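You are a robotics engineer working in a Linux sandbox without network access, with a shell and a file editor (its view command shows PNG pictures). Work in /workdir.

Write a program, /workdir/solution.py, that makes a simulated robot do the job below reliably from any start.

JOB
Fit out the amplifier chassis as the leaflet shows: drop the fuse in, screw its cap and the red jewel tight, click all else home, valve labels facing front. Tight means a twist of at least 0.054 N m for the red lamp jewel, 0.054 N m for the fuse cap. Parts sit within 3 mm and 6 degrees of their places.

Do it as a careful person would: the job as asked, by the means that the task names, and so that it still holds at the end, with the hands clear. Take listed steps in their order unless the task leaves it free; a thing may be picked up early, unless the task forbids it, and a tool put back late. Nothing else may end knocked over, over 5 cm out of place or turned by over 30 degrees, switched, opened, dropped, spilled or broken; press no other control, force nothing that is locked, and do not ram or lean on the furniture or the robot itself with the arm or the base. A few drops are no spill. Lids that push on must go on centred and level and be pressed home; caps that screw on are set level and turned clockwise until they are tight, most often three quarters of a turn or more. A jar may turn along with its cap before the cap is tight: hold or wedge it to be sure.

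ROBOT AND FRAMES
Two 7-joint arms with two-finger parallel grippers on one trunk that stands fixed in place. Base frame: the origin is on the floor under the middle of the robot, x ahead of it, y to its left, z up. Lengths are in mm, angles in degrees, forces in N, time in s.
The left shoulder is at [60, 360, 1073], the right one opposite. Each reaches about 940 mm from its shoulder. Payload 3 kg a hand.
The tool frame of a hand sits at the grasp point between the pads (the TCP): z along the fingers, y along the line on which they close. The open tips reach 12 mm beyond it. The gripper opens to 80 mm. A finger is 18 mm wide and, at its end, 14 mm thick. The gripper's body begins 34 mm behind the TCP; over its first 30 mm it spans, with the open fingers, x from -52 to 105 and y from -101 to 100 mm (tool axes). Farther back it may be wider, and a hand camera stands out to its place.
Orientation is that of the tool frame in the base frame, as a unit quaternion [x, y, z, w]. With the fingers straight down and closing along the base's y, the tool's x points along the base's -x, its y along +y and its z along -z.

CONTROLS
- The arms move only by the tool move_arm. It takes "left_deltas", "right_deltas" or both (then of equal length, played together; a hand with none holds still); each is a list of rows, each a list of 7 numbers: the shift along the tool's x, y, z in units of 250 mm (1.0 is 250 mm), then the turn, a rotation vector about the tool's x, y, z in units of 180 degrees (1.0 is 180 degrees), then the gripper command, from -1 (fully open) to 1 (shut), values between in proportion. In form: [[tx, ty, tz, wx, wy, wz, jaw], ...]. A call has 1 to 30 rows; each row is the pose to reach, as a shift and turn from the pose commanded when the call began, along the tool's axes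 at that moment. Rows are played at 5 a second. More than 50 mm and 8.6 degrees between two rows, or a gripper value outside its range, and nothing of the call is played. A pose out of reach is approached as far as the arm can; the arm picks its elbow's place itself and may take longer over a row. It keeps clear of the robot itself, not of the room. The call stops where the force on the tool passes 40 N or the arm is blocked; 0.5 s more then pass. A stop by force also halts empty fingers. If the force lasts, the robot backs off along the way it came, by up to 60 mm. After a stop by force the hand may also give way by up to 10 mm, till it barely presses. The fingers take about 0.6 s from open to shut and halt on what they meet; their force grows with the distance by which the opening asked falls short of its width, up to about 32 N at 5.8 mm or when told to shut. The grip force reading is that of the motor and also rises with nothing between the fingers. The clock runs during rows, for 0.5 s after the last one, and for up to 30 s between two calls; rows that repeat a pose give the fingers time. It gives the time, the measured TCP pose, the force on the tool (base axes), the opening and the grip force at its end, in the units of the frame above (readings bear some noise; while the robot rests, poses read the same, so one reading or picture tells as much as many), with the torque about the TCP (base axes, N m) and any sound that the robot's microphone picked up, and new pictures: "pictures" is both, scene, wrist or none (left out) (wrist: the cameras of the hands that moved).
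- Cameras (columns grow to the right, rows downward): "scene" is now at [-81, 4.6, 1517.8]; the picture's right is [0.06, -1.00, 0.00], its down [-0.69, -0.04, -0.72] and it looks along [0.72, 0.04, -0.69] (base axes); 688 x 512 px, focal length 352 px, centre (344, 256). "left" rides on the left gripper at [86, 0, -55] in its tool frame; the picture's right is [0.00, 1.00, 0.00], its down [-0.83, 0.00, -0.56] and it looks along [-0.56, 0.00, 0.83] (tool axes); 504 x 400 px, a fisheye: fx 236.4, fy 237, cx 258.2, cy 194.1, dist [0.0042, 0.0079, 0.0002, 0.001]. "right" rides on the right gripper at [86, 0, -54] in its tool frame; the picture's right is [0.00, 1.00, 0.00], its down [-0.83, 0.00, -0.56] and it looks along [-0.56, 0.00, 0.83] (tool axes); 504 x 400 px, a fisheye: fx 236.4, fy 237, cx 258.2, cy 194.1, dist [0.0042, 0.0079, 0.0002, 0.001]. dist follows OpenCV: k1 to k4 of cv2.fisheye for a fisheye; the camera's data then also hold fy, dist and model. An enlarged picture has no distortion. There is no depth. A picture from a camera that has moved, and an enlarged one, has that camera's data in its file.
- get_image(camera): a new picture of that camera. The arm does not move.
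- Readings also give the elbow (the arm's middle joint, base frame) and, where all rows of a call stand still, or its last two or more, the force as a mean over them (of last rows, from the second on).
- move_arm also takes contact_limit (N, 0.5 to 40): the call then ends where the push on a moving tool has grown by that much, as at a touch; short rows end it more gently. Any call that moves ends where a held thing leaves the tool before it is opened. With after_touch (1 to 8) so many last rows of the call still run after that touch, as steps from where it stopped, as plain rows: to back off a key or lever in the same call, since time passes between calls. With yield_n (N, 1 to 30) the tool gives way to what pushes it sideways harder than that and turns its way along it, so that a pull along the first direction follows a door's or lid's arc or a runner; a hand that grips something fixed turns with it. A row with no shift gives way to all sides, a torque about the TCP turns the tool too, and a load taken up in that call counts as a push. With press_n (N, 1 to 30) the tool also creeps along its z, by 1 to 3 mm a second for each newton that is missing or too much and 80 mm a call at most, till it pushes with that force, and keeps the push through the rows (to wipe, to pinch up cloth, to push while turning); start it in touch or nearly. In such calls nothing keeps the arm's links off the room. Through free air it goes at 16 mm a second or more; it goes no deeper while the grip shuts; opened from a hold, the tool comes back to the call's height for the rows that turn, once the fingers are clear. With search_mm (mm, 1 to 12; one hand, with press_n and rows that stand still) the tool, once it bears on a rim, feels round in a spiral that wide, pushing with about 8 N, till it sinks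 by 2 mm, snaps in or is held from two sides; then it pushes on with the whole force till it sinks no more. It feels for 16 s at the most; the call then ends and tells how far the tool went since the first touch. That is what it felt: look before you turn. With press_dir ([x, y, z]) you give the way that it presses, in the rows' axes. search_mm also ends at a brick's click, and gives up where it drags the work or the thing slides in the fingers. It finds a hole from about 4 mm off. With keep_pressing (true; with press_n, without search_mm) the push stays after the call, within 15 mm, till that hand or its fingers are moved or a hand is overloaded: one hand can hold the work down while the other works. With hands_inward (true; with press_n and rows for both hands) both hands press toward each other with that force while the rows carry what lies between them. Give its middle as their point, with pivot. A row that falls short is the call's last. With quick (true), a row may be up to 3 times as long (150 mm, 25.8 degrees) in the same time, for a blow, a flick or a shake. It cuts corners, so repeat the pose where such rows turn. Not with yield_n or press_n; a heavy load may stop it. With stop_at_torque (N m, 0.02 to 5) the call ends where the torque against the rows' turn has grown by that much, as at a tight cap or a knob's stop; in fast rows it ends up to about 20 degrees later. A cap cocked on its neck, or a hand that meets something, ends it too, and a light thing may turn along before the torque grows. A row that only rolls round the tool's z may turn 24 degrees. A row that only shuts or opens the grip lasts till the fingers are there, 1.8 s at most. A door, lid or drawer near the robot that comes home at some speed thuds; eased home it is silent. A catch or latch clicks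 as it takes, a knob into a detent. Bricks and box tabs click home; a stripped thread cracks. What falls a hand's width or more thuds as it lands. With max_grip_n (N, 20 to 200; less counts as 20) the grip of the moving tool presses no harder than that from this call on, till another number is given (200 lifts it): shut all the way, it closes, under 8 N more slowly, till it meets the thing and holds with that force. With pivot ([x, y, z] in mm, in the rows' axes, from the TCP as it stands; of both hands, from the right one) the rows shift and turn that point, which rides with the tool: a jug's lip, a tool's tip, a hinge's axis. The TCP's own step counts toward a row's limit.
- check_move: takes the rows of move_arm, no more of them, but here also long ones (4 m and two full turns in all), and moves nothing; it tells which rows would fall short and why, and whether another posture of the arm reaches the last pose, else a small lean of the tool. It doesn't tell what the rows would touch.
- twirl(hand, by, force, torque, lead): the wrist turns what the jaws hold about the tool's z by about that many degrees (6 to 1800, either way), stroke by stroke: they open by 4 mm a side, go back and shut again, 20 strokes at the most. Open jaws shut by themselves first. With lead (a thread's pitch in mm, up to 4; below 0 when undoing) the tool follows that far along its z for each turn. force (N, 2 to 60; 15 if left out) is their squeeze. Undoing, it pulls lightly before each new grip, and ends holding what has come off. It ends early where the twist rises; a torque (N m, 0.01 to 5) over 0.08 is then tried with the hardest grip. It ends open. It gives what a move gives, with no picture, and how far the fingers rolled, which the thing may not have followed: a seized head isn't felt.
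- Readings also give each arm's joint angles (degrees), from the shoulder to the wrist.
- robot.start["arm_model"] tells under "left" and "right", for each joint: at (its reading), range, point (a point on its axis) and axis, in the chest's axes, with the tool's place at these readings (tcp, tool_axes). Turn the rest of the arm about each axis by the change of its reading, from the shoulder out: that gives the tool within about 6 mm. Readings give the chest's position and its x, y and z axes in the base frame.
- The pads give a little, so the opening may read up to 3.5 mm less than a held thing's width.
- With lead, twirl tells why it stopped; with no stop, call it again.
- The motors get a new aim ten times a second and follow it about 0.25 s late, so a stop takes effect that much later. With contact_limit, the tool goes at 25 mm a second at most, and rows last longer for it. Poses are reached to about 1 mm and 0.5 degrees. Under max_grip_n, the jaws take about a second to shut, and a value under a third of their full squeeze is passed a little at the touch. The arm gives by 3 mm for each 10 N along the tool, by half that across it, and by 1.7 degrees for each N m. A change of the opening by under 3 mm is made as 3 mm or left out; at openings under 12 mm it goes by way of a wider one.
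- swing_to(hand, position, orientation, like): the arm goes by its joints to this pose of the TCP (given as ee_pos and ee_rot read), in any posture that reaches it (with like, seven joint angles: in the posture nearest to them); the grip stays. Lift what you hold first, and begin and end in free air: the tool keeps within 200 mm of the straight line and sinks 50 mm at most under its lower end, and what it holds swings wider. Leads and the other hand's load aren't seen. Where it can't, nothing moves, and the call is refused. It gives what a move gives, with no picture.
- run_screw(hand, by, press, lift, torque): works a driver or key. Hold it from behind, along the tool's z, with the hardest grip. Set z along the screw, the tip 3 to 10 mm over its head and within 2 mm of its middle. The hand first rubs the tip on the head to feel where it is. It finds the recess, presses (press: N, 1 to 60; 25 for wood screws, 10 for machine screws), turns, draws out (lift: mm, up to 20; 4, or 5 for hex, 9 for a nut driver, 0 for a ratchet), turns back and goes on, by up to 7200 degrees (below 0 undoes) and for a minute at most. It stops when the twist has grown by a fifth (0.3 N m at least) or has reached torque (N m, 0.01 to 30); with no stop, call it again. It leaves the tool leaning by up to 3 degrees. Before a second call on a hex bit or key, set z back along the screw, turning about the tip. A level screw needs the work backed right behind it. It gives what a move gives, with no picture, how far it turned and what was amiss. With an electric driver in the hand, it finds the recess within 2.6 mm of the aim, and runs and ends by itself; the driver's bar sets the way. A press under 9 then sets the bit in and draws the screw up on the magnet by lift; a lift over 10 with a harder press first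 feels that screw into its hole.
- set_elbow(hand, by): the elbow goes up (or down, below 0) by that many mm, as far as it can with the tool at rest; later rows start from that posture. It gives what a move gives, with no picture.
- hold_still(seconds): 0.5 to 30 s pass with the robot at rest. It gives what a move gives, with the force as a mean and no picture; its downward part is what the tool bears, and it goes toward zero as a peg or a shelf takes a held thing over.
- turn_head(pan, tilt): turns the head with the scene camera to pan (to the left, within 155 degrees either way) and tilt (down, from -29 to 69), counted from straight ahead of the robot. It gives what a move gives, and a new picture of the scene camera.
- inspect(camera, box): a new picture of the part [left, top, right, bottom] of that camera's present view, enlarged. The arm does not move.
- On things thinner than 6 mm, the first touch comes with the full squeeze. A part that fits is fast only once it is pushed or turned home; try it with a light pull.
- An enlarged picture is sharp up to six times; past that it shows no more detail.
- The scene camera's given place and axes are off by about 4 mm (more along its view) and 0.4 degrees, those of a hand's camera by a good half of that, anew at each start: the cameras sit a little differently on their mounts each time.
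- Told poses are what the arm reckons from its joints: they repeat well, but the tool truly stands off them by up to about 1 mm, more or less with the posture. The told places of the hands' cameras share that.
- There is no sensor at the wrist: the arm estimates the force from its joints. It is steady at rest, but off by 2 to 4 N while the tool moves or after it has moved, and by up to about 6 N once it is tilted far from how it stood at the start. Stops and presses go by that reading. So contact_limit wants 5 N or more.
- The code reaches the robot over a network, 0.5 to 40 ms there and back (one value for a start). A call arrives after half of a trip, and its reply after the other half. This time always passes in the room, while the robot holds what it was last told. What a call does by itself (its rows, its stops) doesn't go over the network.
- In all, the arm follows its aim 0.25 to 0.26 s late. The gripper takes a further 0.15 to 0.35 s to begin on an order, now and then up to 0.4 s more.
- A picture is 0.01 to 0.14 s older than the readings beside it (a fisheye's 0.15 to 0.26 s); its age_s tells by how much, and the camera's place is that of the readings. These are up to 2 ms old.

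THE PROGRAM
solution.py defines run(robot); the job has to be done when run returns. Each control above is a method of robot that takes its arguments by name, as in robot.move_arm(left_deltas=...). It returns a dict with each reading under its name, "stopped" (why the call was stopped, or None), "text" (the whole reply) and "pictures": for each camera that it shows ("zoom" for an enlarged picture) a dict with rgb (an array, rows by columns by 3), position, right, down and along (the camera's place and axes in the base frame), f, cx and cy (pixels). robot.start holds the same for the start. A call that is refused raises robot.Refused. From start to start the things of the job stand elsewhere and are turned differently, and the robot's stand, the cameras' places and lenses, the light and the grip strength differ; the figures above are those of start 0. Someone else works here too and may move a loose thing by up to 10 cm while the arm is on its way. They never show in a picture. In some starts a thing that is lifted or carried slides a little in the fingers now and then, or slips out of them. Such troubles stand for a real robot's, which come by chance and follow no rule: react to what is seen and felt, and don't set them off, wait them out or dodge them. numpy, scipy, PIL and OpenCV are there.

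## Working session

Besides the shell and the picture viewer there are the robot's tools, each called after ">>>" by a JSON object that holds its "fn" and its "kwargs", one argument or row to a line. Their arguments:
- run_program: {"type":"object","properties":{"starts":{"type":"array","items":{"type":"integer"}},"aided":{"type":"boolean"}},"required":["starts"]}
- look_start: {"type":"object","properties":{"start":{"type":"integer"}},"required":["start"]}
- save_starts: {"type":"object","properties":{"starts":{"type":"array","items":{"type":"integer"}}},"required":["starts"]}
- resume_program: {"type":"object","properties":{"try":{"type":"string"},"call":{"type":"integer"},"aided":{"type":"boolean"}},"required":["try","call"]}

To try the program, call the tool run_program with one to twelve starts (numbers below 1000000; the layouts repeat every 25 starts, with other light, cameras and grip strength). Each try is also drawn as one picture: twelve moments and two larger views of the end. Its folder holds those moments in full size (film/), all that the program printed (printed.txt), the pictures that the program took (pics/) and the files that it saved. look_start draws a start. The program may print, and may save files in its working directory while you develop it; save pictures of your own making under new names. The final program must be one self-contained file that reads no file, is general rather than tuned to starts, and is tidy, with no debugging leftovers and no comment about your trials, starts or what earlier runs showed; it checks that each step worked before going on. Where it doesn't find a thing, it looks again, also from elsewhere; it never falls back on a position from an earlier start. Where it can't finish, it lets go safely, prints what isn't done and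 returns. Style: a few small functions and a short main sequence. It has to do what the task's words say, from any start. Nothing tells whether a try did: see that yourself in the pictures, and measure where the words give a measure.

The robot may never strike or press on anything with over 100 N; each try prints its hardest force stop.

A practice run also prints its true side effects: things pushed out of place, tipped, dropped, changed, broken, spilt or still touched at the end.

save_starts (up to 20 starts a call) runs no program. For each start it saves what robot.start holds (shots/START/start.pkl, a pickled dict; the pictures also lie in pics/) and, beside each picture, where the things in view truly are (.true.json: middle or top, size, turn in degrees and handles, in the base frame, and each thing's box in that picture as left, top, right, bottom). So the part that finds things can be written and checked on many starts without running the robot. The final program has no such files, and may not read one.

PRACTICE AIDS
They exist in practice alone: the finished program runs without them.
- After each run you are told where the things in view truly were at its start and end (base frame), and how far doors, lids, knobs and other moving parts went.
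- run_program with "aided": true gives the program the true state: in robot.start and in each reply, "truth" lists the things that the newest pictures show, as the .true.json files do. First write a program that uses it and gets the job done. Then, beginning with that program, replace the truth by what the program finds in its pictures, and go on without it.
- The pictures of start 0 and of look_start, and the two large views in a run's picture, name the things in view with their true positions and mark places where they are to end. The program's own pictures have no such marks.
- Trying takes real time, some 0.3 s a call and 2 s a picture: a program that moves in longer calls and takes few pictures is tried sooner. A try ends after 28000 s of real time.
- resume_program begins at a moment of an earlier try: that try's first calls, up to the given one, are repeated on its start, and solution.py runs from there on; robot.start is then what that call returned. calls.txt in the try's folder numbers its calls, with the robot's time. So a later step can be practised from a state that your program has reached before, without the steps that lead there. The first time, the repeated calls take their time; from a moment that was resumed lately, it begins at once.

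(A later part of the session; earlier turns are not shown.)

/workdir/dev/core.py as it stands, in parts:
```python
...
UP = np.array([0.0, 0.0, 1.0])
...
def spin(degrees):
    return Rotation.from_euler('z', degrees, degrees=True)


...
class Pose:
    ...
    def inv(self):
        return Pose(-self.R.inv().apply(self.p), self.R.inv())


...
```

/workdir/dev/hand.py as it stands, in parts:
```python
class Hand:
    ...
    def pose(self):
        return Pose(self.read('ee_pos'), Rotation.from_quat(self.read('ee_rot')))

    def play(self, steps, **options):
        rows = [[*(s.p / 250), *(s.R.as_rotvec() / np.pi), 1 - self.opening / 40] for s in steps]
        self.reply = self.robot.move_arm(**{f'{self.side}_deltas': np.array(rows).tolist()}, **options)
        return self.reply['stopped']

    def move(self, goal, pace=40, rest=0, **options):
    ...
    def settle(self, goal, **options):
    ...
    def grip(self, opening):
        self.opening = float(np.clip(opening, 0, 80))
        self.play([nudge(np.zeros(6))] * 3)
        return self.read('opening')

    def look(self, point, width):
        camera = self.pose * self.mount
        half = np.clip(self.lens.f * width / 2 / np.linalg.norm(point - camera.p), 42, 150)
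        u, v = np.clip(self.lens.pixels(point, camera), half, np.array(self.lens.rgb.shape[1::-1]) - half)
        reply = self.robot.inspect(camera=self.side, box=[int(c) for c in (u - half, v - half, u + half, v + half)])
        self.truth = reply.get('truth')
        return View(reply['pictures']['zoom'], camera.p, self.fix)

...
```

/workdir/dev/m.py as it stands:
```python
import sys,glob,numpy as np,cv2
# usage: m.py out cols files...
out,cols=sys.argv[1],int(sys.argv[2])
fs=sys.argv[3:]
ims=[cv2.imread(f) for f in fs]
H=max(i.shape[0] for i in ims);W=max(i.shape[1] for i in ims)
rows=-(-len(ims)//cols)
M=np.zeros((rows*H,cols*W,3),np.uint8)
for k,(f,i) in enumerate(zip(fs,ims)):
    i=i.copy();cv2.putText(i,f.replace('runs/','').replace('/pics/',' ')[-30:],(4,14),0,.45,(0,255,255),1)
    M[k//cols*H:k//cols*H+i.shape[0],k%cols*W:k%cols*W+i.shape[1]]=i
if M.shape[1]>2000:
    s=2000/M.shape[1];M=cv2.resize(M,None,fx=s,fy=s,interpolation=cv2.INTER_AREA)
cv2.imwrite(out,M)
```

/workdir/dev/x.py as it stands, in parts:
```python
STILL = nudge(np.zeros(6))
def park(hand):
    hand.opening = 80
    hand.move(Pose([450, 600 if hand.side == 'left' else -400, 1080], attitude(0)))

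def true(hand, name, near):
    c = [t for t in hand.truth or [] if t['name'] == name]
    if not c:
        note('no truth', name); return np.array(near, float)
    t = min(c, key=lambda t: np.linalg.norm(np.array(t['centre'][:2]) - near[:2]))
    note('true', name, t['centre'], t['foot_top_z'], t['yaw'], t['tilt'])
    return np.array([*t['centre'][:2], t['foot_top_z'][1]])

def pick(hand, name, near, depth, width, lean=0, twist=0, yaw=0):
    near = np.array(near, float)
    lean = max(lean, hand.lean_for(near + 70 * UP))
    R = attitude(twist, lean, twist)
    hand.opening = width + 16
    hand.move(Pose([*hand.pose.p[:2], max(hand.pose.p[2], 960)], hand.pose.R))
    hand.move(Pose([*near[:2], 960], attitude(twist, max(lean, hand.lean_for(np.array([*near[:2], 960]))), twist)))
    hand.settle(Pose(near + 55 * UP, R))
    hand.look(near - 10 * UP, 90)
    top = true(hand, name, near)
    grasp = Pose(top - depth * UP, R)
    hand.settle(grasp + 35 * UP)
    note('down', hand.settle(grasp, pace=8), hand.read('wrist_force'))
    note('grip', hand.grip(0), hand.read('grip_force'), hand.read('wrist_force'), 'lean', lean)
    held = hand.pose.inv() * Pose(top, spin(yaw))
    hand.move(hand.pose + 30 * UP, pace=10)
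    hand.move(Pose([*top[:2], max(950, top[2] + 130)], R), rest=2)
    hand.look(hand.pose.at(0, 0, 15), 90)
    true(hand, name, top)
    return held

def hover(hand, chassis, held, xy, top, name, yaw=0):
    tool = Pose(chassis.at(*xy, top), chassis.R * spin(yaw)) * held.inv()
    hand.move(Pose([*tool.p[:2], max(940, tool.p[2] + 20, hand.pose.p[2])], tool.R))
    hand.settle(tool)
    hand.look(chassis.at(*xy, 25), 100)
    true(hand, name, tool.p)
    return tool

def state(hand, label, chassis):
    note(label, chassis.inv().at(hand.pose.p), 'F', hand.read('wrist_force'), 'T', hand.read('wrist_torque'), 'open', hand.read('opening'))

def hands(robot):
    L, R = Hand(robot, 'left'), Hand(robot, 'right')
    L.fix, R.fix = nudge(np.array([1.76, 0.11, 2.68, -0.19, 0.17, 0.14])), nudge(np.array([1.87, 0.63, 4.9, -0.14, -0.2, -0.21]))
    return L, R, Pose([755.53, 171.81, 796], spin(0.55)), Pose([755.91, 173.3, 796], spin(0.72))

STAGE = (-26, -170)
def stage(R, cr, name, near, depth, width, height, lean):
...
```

```bash
cd /workdir; grep -v 'changed by as much' runs/018_start16/notes.txt | sed 's/ T \[[^]]*\]//' | cut -c1-170; python3 dev/m.py dev/a.png 6 $(ls runs/018_start16/pics/*zoom.png | tail -18)
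```

```text
#10 true screening can (802.00 -109.00 776.00) (746.00 806.00) -92.00 0
#11    > move_arm stopped in row 3 (right hand): the force on the tool passed its limit at 47 N (the readings are from after the stop); the commanded pose is now the meas
#12    > move_arm stopped in row 6 (right hand): the force on the tool passed its limit at 44 N (the readings are from after the stop); the commanded pose is now the meas
#12 down stopped in row 6 (right hand): the force on the tool passed its limit at 44 N (the readings are from after the stop); the commanded pose is now the measured one 
#13    > move_arm stopped in row 1 (right hand): the force on the tool passed its limit at 40 N (the readings are from after the stop); the commanded pose is now the meas
#13 grip [0] [0.1] [-1.8 0.9 0.7] lean 0
#16 true screening can (802.00 -109.00 776.00) (746.00 806.00) -92.00 0
#21 true screening can (802.00 -109.00 776.00) (746.00 806.00) -92.00 0
#23 staged [-20.78 -167.19 76.3] F [-0.2 1.1 1.5] open [0]
#36 true screening can (802.00 -109.00 776.00) (746.00 806.00) -92.00 0
#37    > move_arm left hand out of reach, approached as far as the arm can: row 2 (row 2: the arm is stretched; short by 14.0 mm and 0.0 degrees)
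#38    > move_arm left hand out of reach, approached as far as the arm can: row 1 (row 1: the arm is stretched; short by 30.0 mm and 0.0 degrees)
#39    > move_arm left hand out of reach, approached as far as the arm can: row 1 (row 1: the arm is stretched; short by 29.0 mm and 0.0 degrees)
#40    > move_arm left hand out of reach, approached as far as the arm can: row 1 (row 1: the arm is stretched; short by 7.0 mm and 0.0 degrees)
#41    > move_arm left hand out of reach, approached as far as the arm can: row 1 (row 1: the arm is stretched; short by 36.0 mm and 0.0 degrees)
#42    > move_arm left hand out of reach, approached as far as the arm can: row 1 (row 1: the arm is stretched; short by 36.0 mm and 0.0 degrees)
#42 down None [0.9 1.5 0.1]
#43 grip [0] [33] [-0.4 -0.5 -0.1] lean 0
#45    > move_arm left hand out of reach, approached as far as the arm can: row 1 (row 1: the arm is stretched; short by 31.0 mm and 0.0 degrees)
#46 true screening can (802.00 -109.00 776.00) (746.00 806.00) -92.00 0
#52 true screening can (802.00 -109.00 776.00) (746.00 806.00) -92.00 0
#57 probe 3 0 0 touch 126.7 [-52.69 101.87 109.5] F [0.4 -0.3 0] open [0]
#63 probe 2 0 0 touch 126.2 [-53.39 101.48 115.1] F [-0.1 -1.1 0.6] open [0]
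#69 probe 1 0 0 touch 126.6 [-55.49 101.39 115] F [0.5 0.8 0.6] open [0]
#75 touch [-56.69 101.6 126.5] F [1.3 -0.5 -0.6] open [0]
#76 press 5 [-56.69 102.1 114.9] F [-0.1 -0.1 0.4] open [0]
#77 press 10 [-56.69 102.1 93.7] F [1.8 -0.9 0.7] open [0]
#78 press 15 [-56.79 102 59.9] F [-1 1.3 0.6] open [0]
#79 press 20 [-56.19 101.79 27.5] F [-0.5 -0.3 -0.4] open [0]
#80 press 25 [-55.39 101.59 10.5] F [-7.3 -1.6 24.7] open [0]
#82    > move_arm heard: pop
#83 true screening can (802.00 -109.00 776.00) (746.00 806.00) -92.00 0
#89 true small valve (736.00 509.00 776.00) (748.00 804.00) -95.00 0
#95 down None [0.1 0.7 -1.8]
#96 grip [19.8] [41.8] [0.1 0.8 -1.7] lean 0
#99 true small valve (736.00 510.00 938.00) (910.00 966.00) -95.00 0
#103 true small valve (743.00 274.00 842.00) (814.00 870.00) -90.00 0
#108 probe 0 4 0 touch 49.6 [-10.76 106.18 49.5] F [0 -1.3 7.4] open [19.8]
#114 probe 0 3 0 touch 49.5 [-10.67 105.08 49.5] F [-2 1.1 8] open [19.8]
#120 probe 0 2 0 touch 49.4 [-10.47 104.08 49.4] F [-0.5 -0.3 7.6] open [19.8]
#126 probe 0 0 25 touch 48.6 [-12.68 102.69 48.3] F [-6.2 0.2 8.1] open [19.8]
#130 probe 0 0 12 touch 48.9 [-12.19 102.39 48.5] F [-4.5 0.3 7.5] open [19.8]
#136 probe 0 0 6 touch 49.4 [-10.09 102.07 49.5] F [-2.6 0.2 7.7] open [19.8]
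#142 probe 0 0 0 touch 48.4 [-12.19 102.29 46.4] F [-4.1 -0.4 7.4] open [19.8]
#147 touch [-11.39 102.38 48.6] F [0.3 0.6 -1.1] open [19.8]
#148 press 5 [-11.99 102.39 46.7] F [-2.6 0.5 4.5] open [19.8]
#149 press 10 [-11.68 102.68 45.9] F [-4.5 0.8 9.3] open [19.8]
#150 press 15 [-10.48 102.48 44.1] F [-3.4 1.9 14.3] open [19.8]
#151 press 20 [-10.18 102.67 43.5] F [-6 1.4 19.6] open [19.8]
#152 press 25 [-9.98 102.67 43.3] F [-6.5 2 25.8] open [19.8]
#155 true small valve (743.00 275.00 828.00) (799.00 856.00) -89.00 5
#161 true black based valve (821.00 502.00 802.00) (748.00 856.00) -95.00 0
#167 down None [0.1 -1 -1.5]
#168 grip [30.2] [42.1] [0.2 -0.6 -1.4] lean 0
#171 true black based valve (821.00 502.00 951.00) (897.00 1005.00) -95.00 0
#177 true black based valve (818.00 183.00 867.00) (813.00 921.00) -89.00 1
#182 probe 0 4 0 touch 101.1 [61.98 11.87 96] F [-1.4 -1.9 4.8] open [30]
#188 probe 0 3 0 touch 100.3 [62.38 11.26 98.8] F [-0.6 -1.1 6.6] open [29.8]
#194 probe 0 2 0 touch 99.7 [62.38 10.66 95.5] F [-0.4 -1 7.7] open [29.8]
#200 probe 0 1 0 touch 97.5 [62.68 10.86 95.5] F [-2.8 1.1 7.5] open [29.8]
#206 probe 0 0 25 touch 100.7 [62.18 10.77 99.9] F [-0.1 1.9 6.6] open [29.6]
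#211 probe 0 0 12 touch 100.8 [62.48 10.56 96] F [-1.2 2.7 7.7] open [29.6]
#217 probe 0 0 6 touch 98.6 [62.57 10.06 95.9] F [-1.4 2.8 7.8] open [29.6]
#223 probe 0 0 0 touch 99.9 [62.07 10.17 96] F [-0.1 2.1 7.3] open [29.6]
#227 touch [62.37 9.66 100.7] F [-0.3 0.5 0.9] open [29.6]
#228 press 5 [62.57 9.66 100.5] F [-1.3 0.4 4] open [29.6]
#229 press 10 [62.98 10.56 96.1] F [-4.3 0.1 7.8] open [29.6]
#230 press 15 [62.87 10.46 95.2] F [-5.3 0.2 14.1] open [29.6]
#231 press 20 [63.17 10.36 94] F [-3 1.2 18.9] open [29.6]
#232    > move_arm heard: snap
#232 press 25 [63.27 9.86 90.5] F [-7.9 1 25.3] open [29.8]
#235 true black based valve (818.00 183.00 850.00) (796.00 905.00) -89.00 2
#247 true blue smoothing capacitor (868.00 -136.00 777.00) (746.00 809.00) -92.00 0
#253 down None [-1.2 -0.5 1.9]
#254 grip [35] [42.6] [-1.4 0.6 1.6] lean 14
#257 true blue smoothing capacitor (867.00 -136.00 930.00) (899.00 962.00) -92.00 1
#262 true blue smoothing capacitor (741.00 62.00 846.00) (814.00 877.00) -91.00 0
#267 probe 0 4 0 touch 64.9 [-14.95 -105.52 64.9] F [-2.3 -0.9 4.5] open [35]
#273 probe 0 3 0 touch 65.0 [-15.46 -107.42 65] F [-1.6 -1.2 5.1] open [35]
#279 probe 0 2 0 touch 61.7 [-15.47 -109.72 61.6] F [-1.6 -3.7 3.3] open [35]
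#285 probe 0 0 25 touch 60.7 [-14.78 -110.22 60.7] F [-0.8 0.6 4.7] open [35]
#290 touch [-15.18 -110.22 60.5] F [0.3 1.8 0.7] open [35]
#291 press 5 [-15.18 -110.22 60.5] F [-1.3 0.8 4.1] open [35]
#292 press 10 [-15.18 -110.32 60.2] F [-3.2 -0.6 8.7] open [35]
#293 press 15 [-14.88 -110.72 55.6] F [-5.4 -4.5 13.9] open [35]
#294    > move_arm heard: snap
#294 press 20 [-14.68 -110.82 51.5] F [-6 -5.3 15.4] open [35]
#295 press 25 [-14.68 -110.92 51.3] F [-10.8 -8.6 23.5] open [35]
#298 true blue smoothing capacitor (740.00 62.00 827.00) (795.00 859.00) -92.00 1
```

View /workdir/dev/a.png

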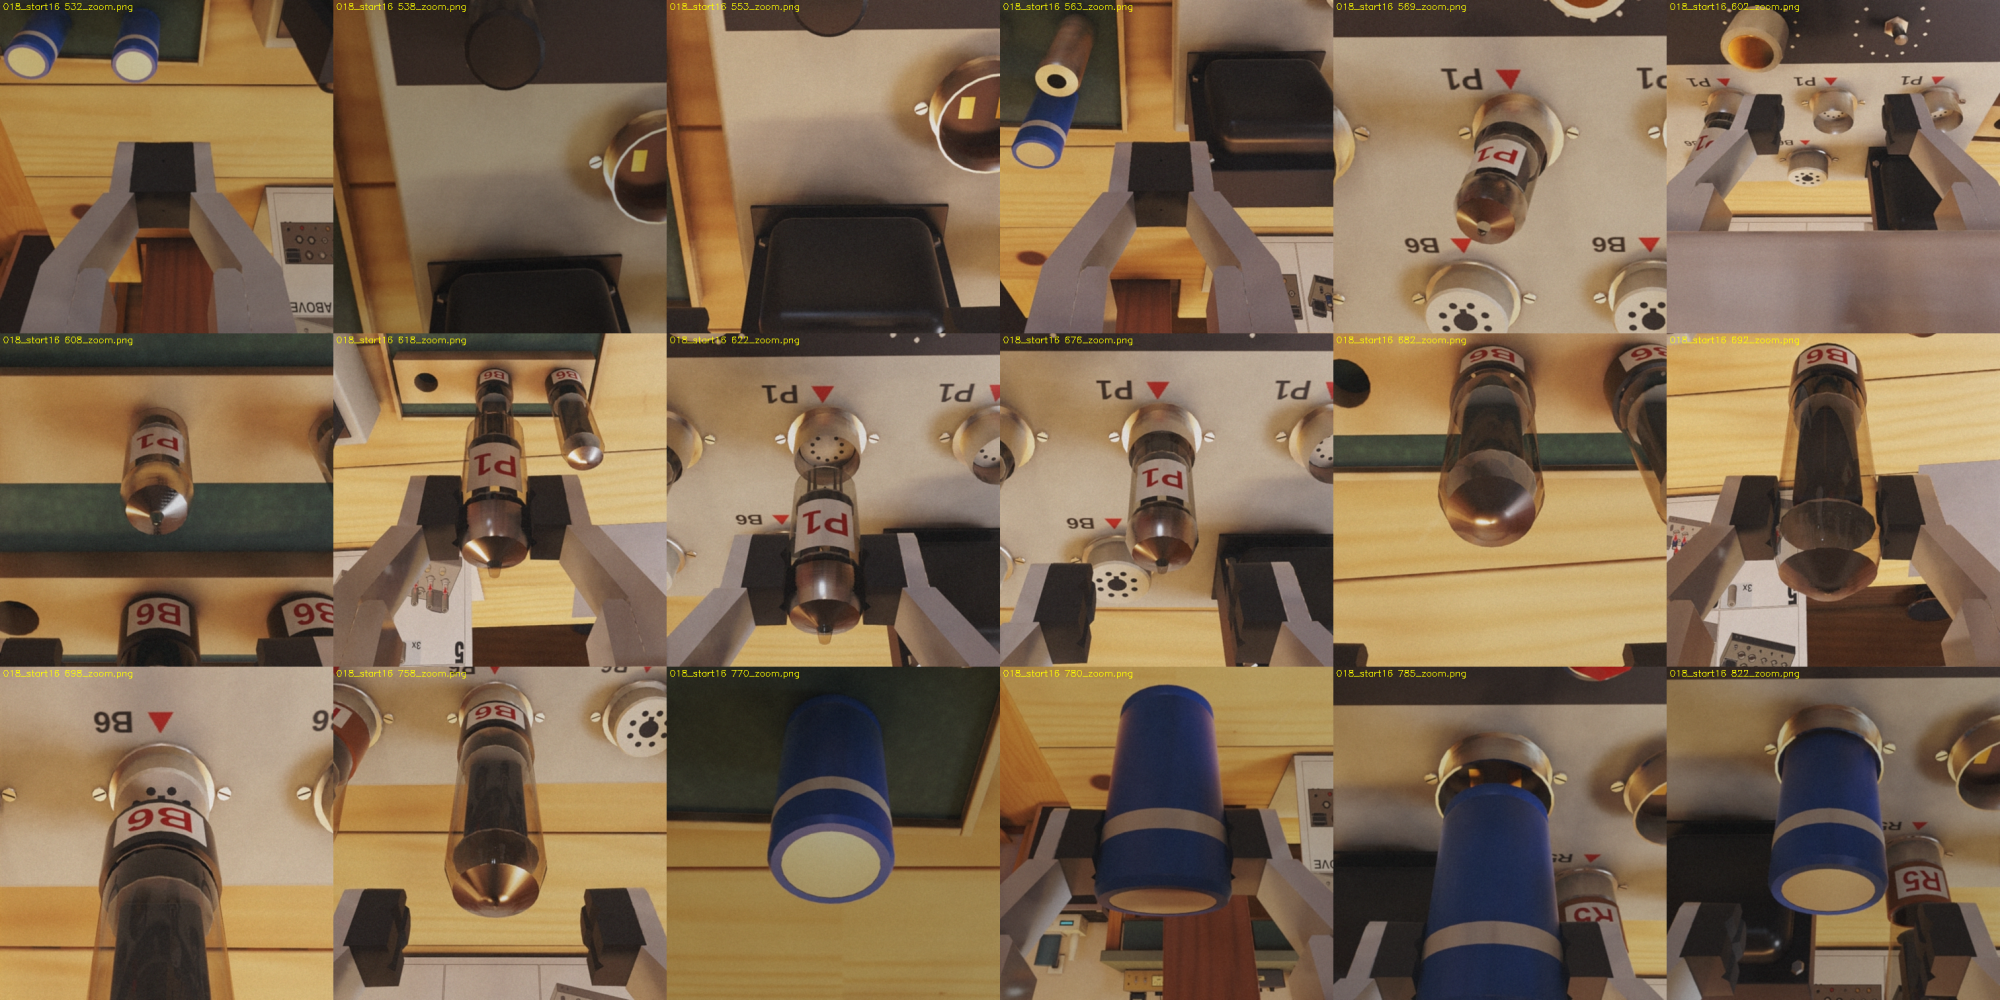

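```bash
cd /workdir; cat > dev/e4.py <<'EOF'

def seek(hand, c, tool, travel, off, name, width, force=28):
    tool = tool + [*off, 0]
    hand.settle(tool)
    hand.move(tool + -travel * UP, pace=3, contact_limit=6); state(hand, f'touch {name} {off}', c)
    hand.play([STILL] * 3, press_n=force, search_mm=4, press_dir=list(hand.pose.R.inv().apply(-UP))); state(hand, 'searched', c)
    hand.grip(width + 14)
    hand.move(hand.pose + 45 * UP, rest=2)
    hand.look(tool.p - 30 * UP, 100)
    top = true(hand, name, tool.p)
    hand.move(Pose([*hand.pose.p[:2], 980], hand.pose.R))
    return top

def run(robot):
    L, R, cl, cr = hands(robot)
    cr = Pose([755.8, 172.8, 796], spin(0.3))
    cl = Pose([755.9, 171.9, 796], spin(0.4))
    held = pick(R, 'amplifier knob', [710, -101, 763], -2, 27, lean=15, twist=60)
    tool = hover(R, cr, held, STAGE, 17 + 40, 'amplifier knob', -60)
    R.move(tool + -35 * UP, pace=8)
    R.move(tool + -43 * UP, pace=2, contact_limit=6); R.grip(41); R.move(R.pose + 100 * UP); park(R)
    held = pick(L, 'amplifier knob', cr.at(*STAGE, 17), -1, 27)
    tool = hover(L, cl, held, (-72, 135), 13 + 17 + 3, 'amplifier knob')
    seek(L, cl, tool, 18, (2, 1.5), 'amplifier knob', 27)
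    held = pick(L, 'small valve', [736, 509, 804], 14, 21, twist=-5, yaw=-5)
    tool = hover(L, cl, held, (-12, 103), 15 + 56 + 3, 'small valve')
    seek(L, cl, tool, 23, (0, 0), 'small valve', 21)
    held = pick(L, 'small valve', [741, 571, 804], 14, 21, twist=-5, yaw=-5)
    tool = hover(L, cl, held, (-12, 168), 15 + 56 + 3, 'small valve')
    seek(L, cl, tool, 23, (2, -1.5), 'small valve', 21)
    for can, seat, off in (([800, -173, 806], (-12, 103), (0, 0)), ([797, -237, 806], (-12, 168), (2, 1.5))):
        park(L)
        at = stage(R, cr, 'screening can', can, 8, 29, 60, 0)
        held = pick(L, 'screening can', at, 8, 29)
        tool = hover(L, cl, held, seat, 57 + 60 + 3, 'screening can')
        seek(L, cl, tool, 62, off, 'screening can', 29)
    held = pick(L, 'black based valve', [821, 502, 856], 18, 33, twist=-5, yaw=-5)
    tool = hover(L, cl, held, (62, 10), 14.5 + 108 + 3, 'black based valve')
    seek(L, cl, tool, 23, (-2.5, 1), 'black based valve', 33)
    park(L)
EOF
sed -i 's/max(950, top\[2\] + 130)/max(960, top[2] + 140)/' dev/x.py
cat dev/core.py dev/hand.py dev/x.py dev/e4.py dev/devtail.py > solution.py
```

```text
(no output)
```

>>> {"fn": "resume_program", "kwargs": {
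  "try": "017_start16",
  "call": 461,
  "aided": true
}}

```text
start 16: the program ran to its end; ended at 1173 s after 284 calls; force stops 0; side effects: kit chassis was pushed out of place; picture: runs/019_start16/film.png
truly, at the start (base frame, mm): small valve middle [741.0, 571.0, 776.0], turned -95.0 degrees; small valve middle [736.0, 509.0, 776.0], turned -95.0 degrees; small valve middle [731.0, 447.0, 776.0], turned -95.0 degrees; black based valve middle [826.0, 564.0, 802.0], turned -95.0 degrees; black based valve middle [821.0, 502.0, 802.0], turned -95.0 degrees; rectifier valve middle [816.0, 440.0, 808.0], turned -95.0 degrees; screening can middle [802.0, -109.0, 776.0], turned -92.0 degrees; screening can middle [800.0, -173.0, 776.0], turned -92.0 degrees; screening can middle [797.0, -237.0, 776.0], turned -92.0 degrees; blue smoothing capacitor middle [868.0, -136.0, 777.0], turned -92.0 degrees; blue smoothing capacitor middle [865.0, -216.0, 777.0], turned -92.0 degrees; amplifier knob middle [710.0, -101.0, 754.0], turned -92.0 degrees; amplifier knob middle [753.0, -149.0, 754.0], turned -92.0 degrees; red lamp jewel middle [704.0, -173.0, 758.0], turned -92.0 degrees; fuse cap middle [751.0, -201.0, 758.0], turned -92.0 degrees; chassis parts tray middle [792.0, -173.0, 749.0], turned -92.0 degrees
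truly, at the end (base frame, mm): small valve middle [743.0, 340.0, 824.0], turned -89.0 degrees; small valve middle [743.0, 276.0, 824.0], turned -88.0 degrees; small valve middle [744.0, 210.0, 824.0], turned -89.0 degrees; black based valve middle [826.0, 564.0, 802.0], turned -95.0 degrees; black based valve middle [818.0, 183.0, 850.0], turned -89.0 degrees; rectifier valve middle [818.0, 107.0, 856.0], turned -90.0 degrees; screening can middle [807.0, -111.0, 776.0], turned -92.0 degrees; screening can middle [743.0, 275.0, 827.0], turned -101.0 degrees; screening can middle [742.0, 340.0, 827.0], turned -93.0 degrees; blue smoothing capacitor middle [876.0, -139.0, 777.0], turned -92.0 degrees; blue smoothing capacitor middle [873.0, -219.0, 777.0], turned -92.0 degrees; amplifier knob middle [683.0, 307.0, 806.0], turned -152.0 degrees; amplifier knob middle [683.0, 240.0, 806.0], turned -90.0 degrees; red lamp jewel middle [681.0, 87.0, 810.0], turned -89.0 degrees; fuse cap middle [689.0, 4.0, 819.0], turned -88.0 degrees; hand microphone middle [534.0, 619.0, 774.0], turned 94.0 degrees
```

```bash
cd /workdir; grep -v 'changed by as much' runs/019_start16/notes.txt | sed 's/ T \[[^]]*\]//' | cut -c1-270
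```

```text
#11 true amplifier knob (710.00 -101.00 754.00) (746.00 763.00) -92.00 0
#17 down None [-1.7 -1.2 7.5]
#18 grip [25.8] [42] [-0.5 0.5 7.7] lean 15
#21 true amplifier knob (708.00 -102.00 949.00) (940.00 957.00) -92.00 0
#26 true amplifier knob (731.00 3.00 844.00) (836.00 853.00) -152.00 0
#41 true amplifier knob (731.00 3.00 803.00) (795.00 812.00) -152.00 0
#47 down None [0.7 -0.5 -1.7]
#48 grip [25.6] [41.4] [1.2 0.5 -1.6] lean 0
#51 true amplifier knob (731.00 3.00 951.00) (942.00 959.00) -152.00 1
#55 true amplifier knob (682.00 307.00 821.00) (813.00 830.00) -152.00 0
#57 touch amplifier knob (2, 1.5) [-70.55 136.1 28.9] F [0.7 0 0] open [25.6]
#58    > move_arm the left tool went since the first touch: [-1.6, -1.0, -10.2] | heard: snap | stopped in row 3 (left hand): it sank and bears again, or is held from two sides; the commanded pose is now the measured one
#58 searched [-72.06 135.11 18.8] F [-7.2 -1.4 4] open [25.6]
#61 true amplifier knob (683.00 307.00 806.00) (797.00 814.00) -152.00 0
#68 true small valve (736.00 509.00 776.00) (748.00 804.00) -95.00 0
#74 down None [-1.6 0.3 0]
#75 grip [19.8] [41.9] [-1.6 0.4 0] lean 0
#78 true small valve (736.00 510.00 947.00) (919.00 975.00) -95.00 0
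#83 true small valve (744.00 275.00 842.00) (814.00 870.00) -89.00 0
#87 touch small valve (0, 0) [-11.69 102.38 48.4] F [-1.4 0.8 2.3] open [19.8]
#88    > move_arm the left tool went since the first touch: [-0.2, 2.5, -5.9] | heard: snap | stopped in row 3 (left hand): it sank and bears again, or is held from two sides; the commanded pose is now the measured one
#88 searched [-11.77 105.08 41.5] F [-3.5 -0.8 3.8] open [19.8]
#91 true small valve (743.00 277.00 824.00) (796.00 853.00) -88.00 3
#99 true small valve (741.00 571.00 776.00) (748.00 804.00) -95.00 0
#105 down None [2.4 1.1 -2.1]
#106 grip [19.8] [42.1] [2.4 0.7 -2.5] lean 0
#109 true small valve (741.00 572.00 946.00) (918.00 974.00) -95.00 1
#114 true small valve (743.00 340.00 843.00) (815.00 871.00) -90.00 1
#118 touch small valve (2, -1.5) [-9.04 166.07 49.6] F [1.3 -0.4 -0.5] open [19.8]
#119    > move_arm the left tool went since the first touch: [-2.6, 2.1, -8.2] | heard: snap | stopped in row 3 (left hand): it sank and bears again, or is held from two sides; the commanded pose is now the measured one
#119 searched [-10.82 168.38 41.4] F [-4.1 -2.4 4.7] open [19.8]
#122 true small valve (743.00 340.00 824.00) (796.00 853.00) -89.00 2
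#132 true screening can (808.00 -177.00 776.00) (746.00 806.00) -92.00 0
#138 down None [-0.4 0.8 1.3]
#139 grip [29.4] [42.4] [-0.4 0.8 1.4] lean 0
#142 true screening can (808.00 -177.00 937.00) (907.00 967.00) -92.00 0
#147 true screening can (731.00 3.00 856.00) (826.00 886.00) -92.00 1
#149 staged [-26.09 -169.37 51.5] F [-1.3 -0.2 3.9] open [29.4]
#162 true screening can (730.00 3.00 825.00) (795.00 855.00) -92.00 0
#168 down None [2 1 -0.5]
#169 grip [28.6] [42] [1.9 0.9 -0.5] lean 0
#172 true screening can (730.00 4.00 973.00) (943.00 1003.00) -92.00 0
#178 true screening can (744.00 275.00 886.00) (856.00 916.00) -92.00 0
#182 touch screening can (0, 0) [-12.08 102.79 54.1] F [-1.7 0.8 -0.7] open [28.6]
#183    > move_arm the left tool went since the first touch: [-0.1, 0.3, -1.1] | heard: snap | stopped in row 3 (left hand): it sank and bears again, or is held from two sides; the commanded pose is now the measured one
#183 searched [-11.98 103.19 53.1] F [-3.8 1.5 2.4] open [28]
#186 true screening can (743.00 275.00 827.00) (797.00 857.00) -101.00 0
#196 true screening can (802.00 -239.00 776.00) (746.00 806.00) -92.00 0
#200 down None [-0.7 0 1.4]
#201 grip [29.2] [42.5] [-0.6 -0.1 1.5] lean 0
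#204 true screening can (803.00 -240.00 938.00) (908.00 968.00) -94.00 1
#210 true screening can (732.00 3.00 856.00) (826.00 885.00) -93.00 0
#212 staged [-26.29 -169.96 50.6] F [-1.8 0 4.8] open [29.2]
#225 true screening can (731.00 3.00 825.00) (795.00 855.00) -94.00 0
#231 down None [0.3 -0.2 -0.7]
#232 grip [29.2] [41.8] [0.6 -0.5 -0.6] lean 0
#235 true screening can (732.00 3.00 974.00) (944.00 1004.00) -94.00 0
#241 true screening can (743.00 340.00 886.00) (856.00 916.00) -93.00 0
#245 touch screening can (2, 1.5) [-10.42 169.68 65.7] F [0.9 -0.7 -0.6] open [29.2]
#246    > move_arm the left tool went since the first touch: [-2.2, -1.6, -13.0] | heard: snap | stopped in row 3 (left hand): it sank and bears again, or is held from two sides; the commanded pose is now the measured one
#246 searched [-12.33 168.09 52.5] F [-5.8 0.3 4.2] open [29.2]
#249 true screening can (742.00 340.00 827.00) (797.00 857.00) -93.00 0
#256 true black based valve (821.00 502.00 802.00) (748.00 856.00) -95.00 0
#262 down None [-2.2 -0.6 -1]
#263 grip [30.4] [41.9] [0.4 -0.6 -1.5] lean 0
#266 true black based valve (822.00 501.00 960.00) (906.00 1014.00) -94.00 0
#272 true black based valve (817.00 182.00 868.00) (814.00 922.00) -89.00 1
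#276 touch black based valve (-2.5, 1) [59.18 10.89 100.4] F [-0.6 -0.2 1.1] open [30.2]
#277    > move_arm the left tool went since the first touch: [0.8, -0.3, -10.3] | heard: snap | stopped in row 3 (left hand): it sank and bears again, or is held from two sides; the commanded pose is now the measured one
#277 searched [60.18 10.88 89.4] F [-1 -0.3 3.4] open [30.4]
#280 true black based valve (818.00 183.00 850.00) (796.00 904.00) -89.00 1
```

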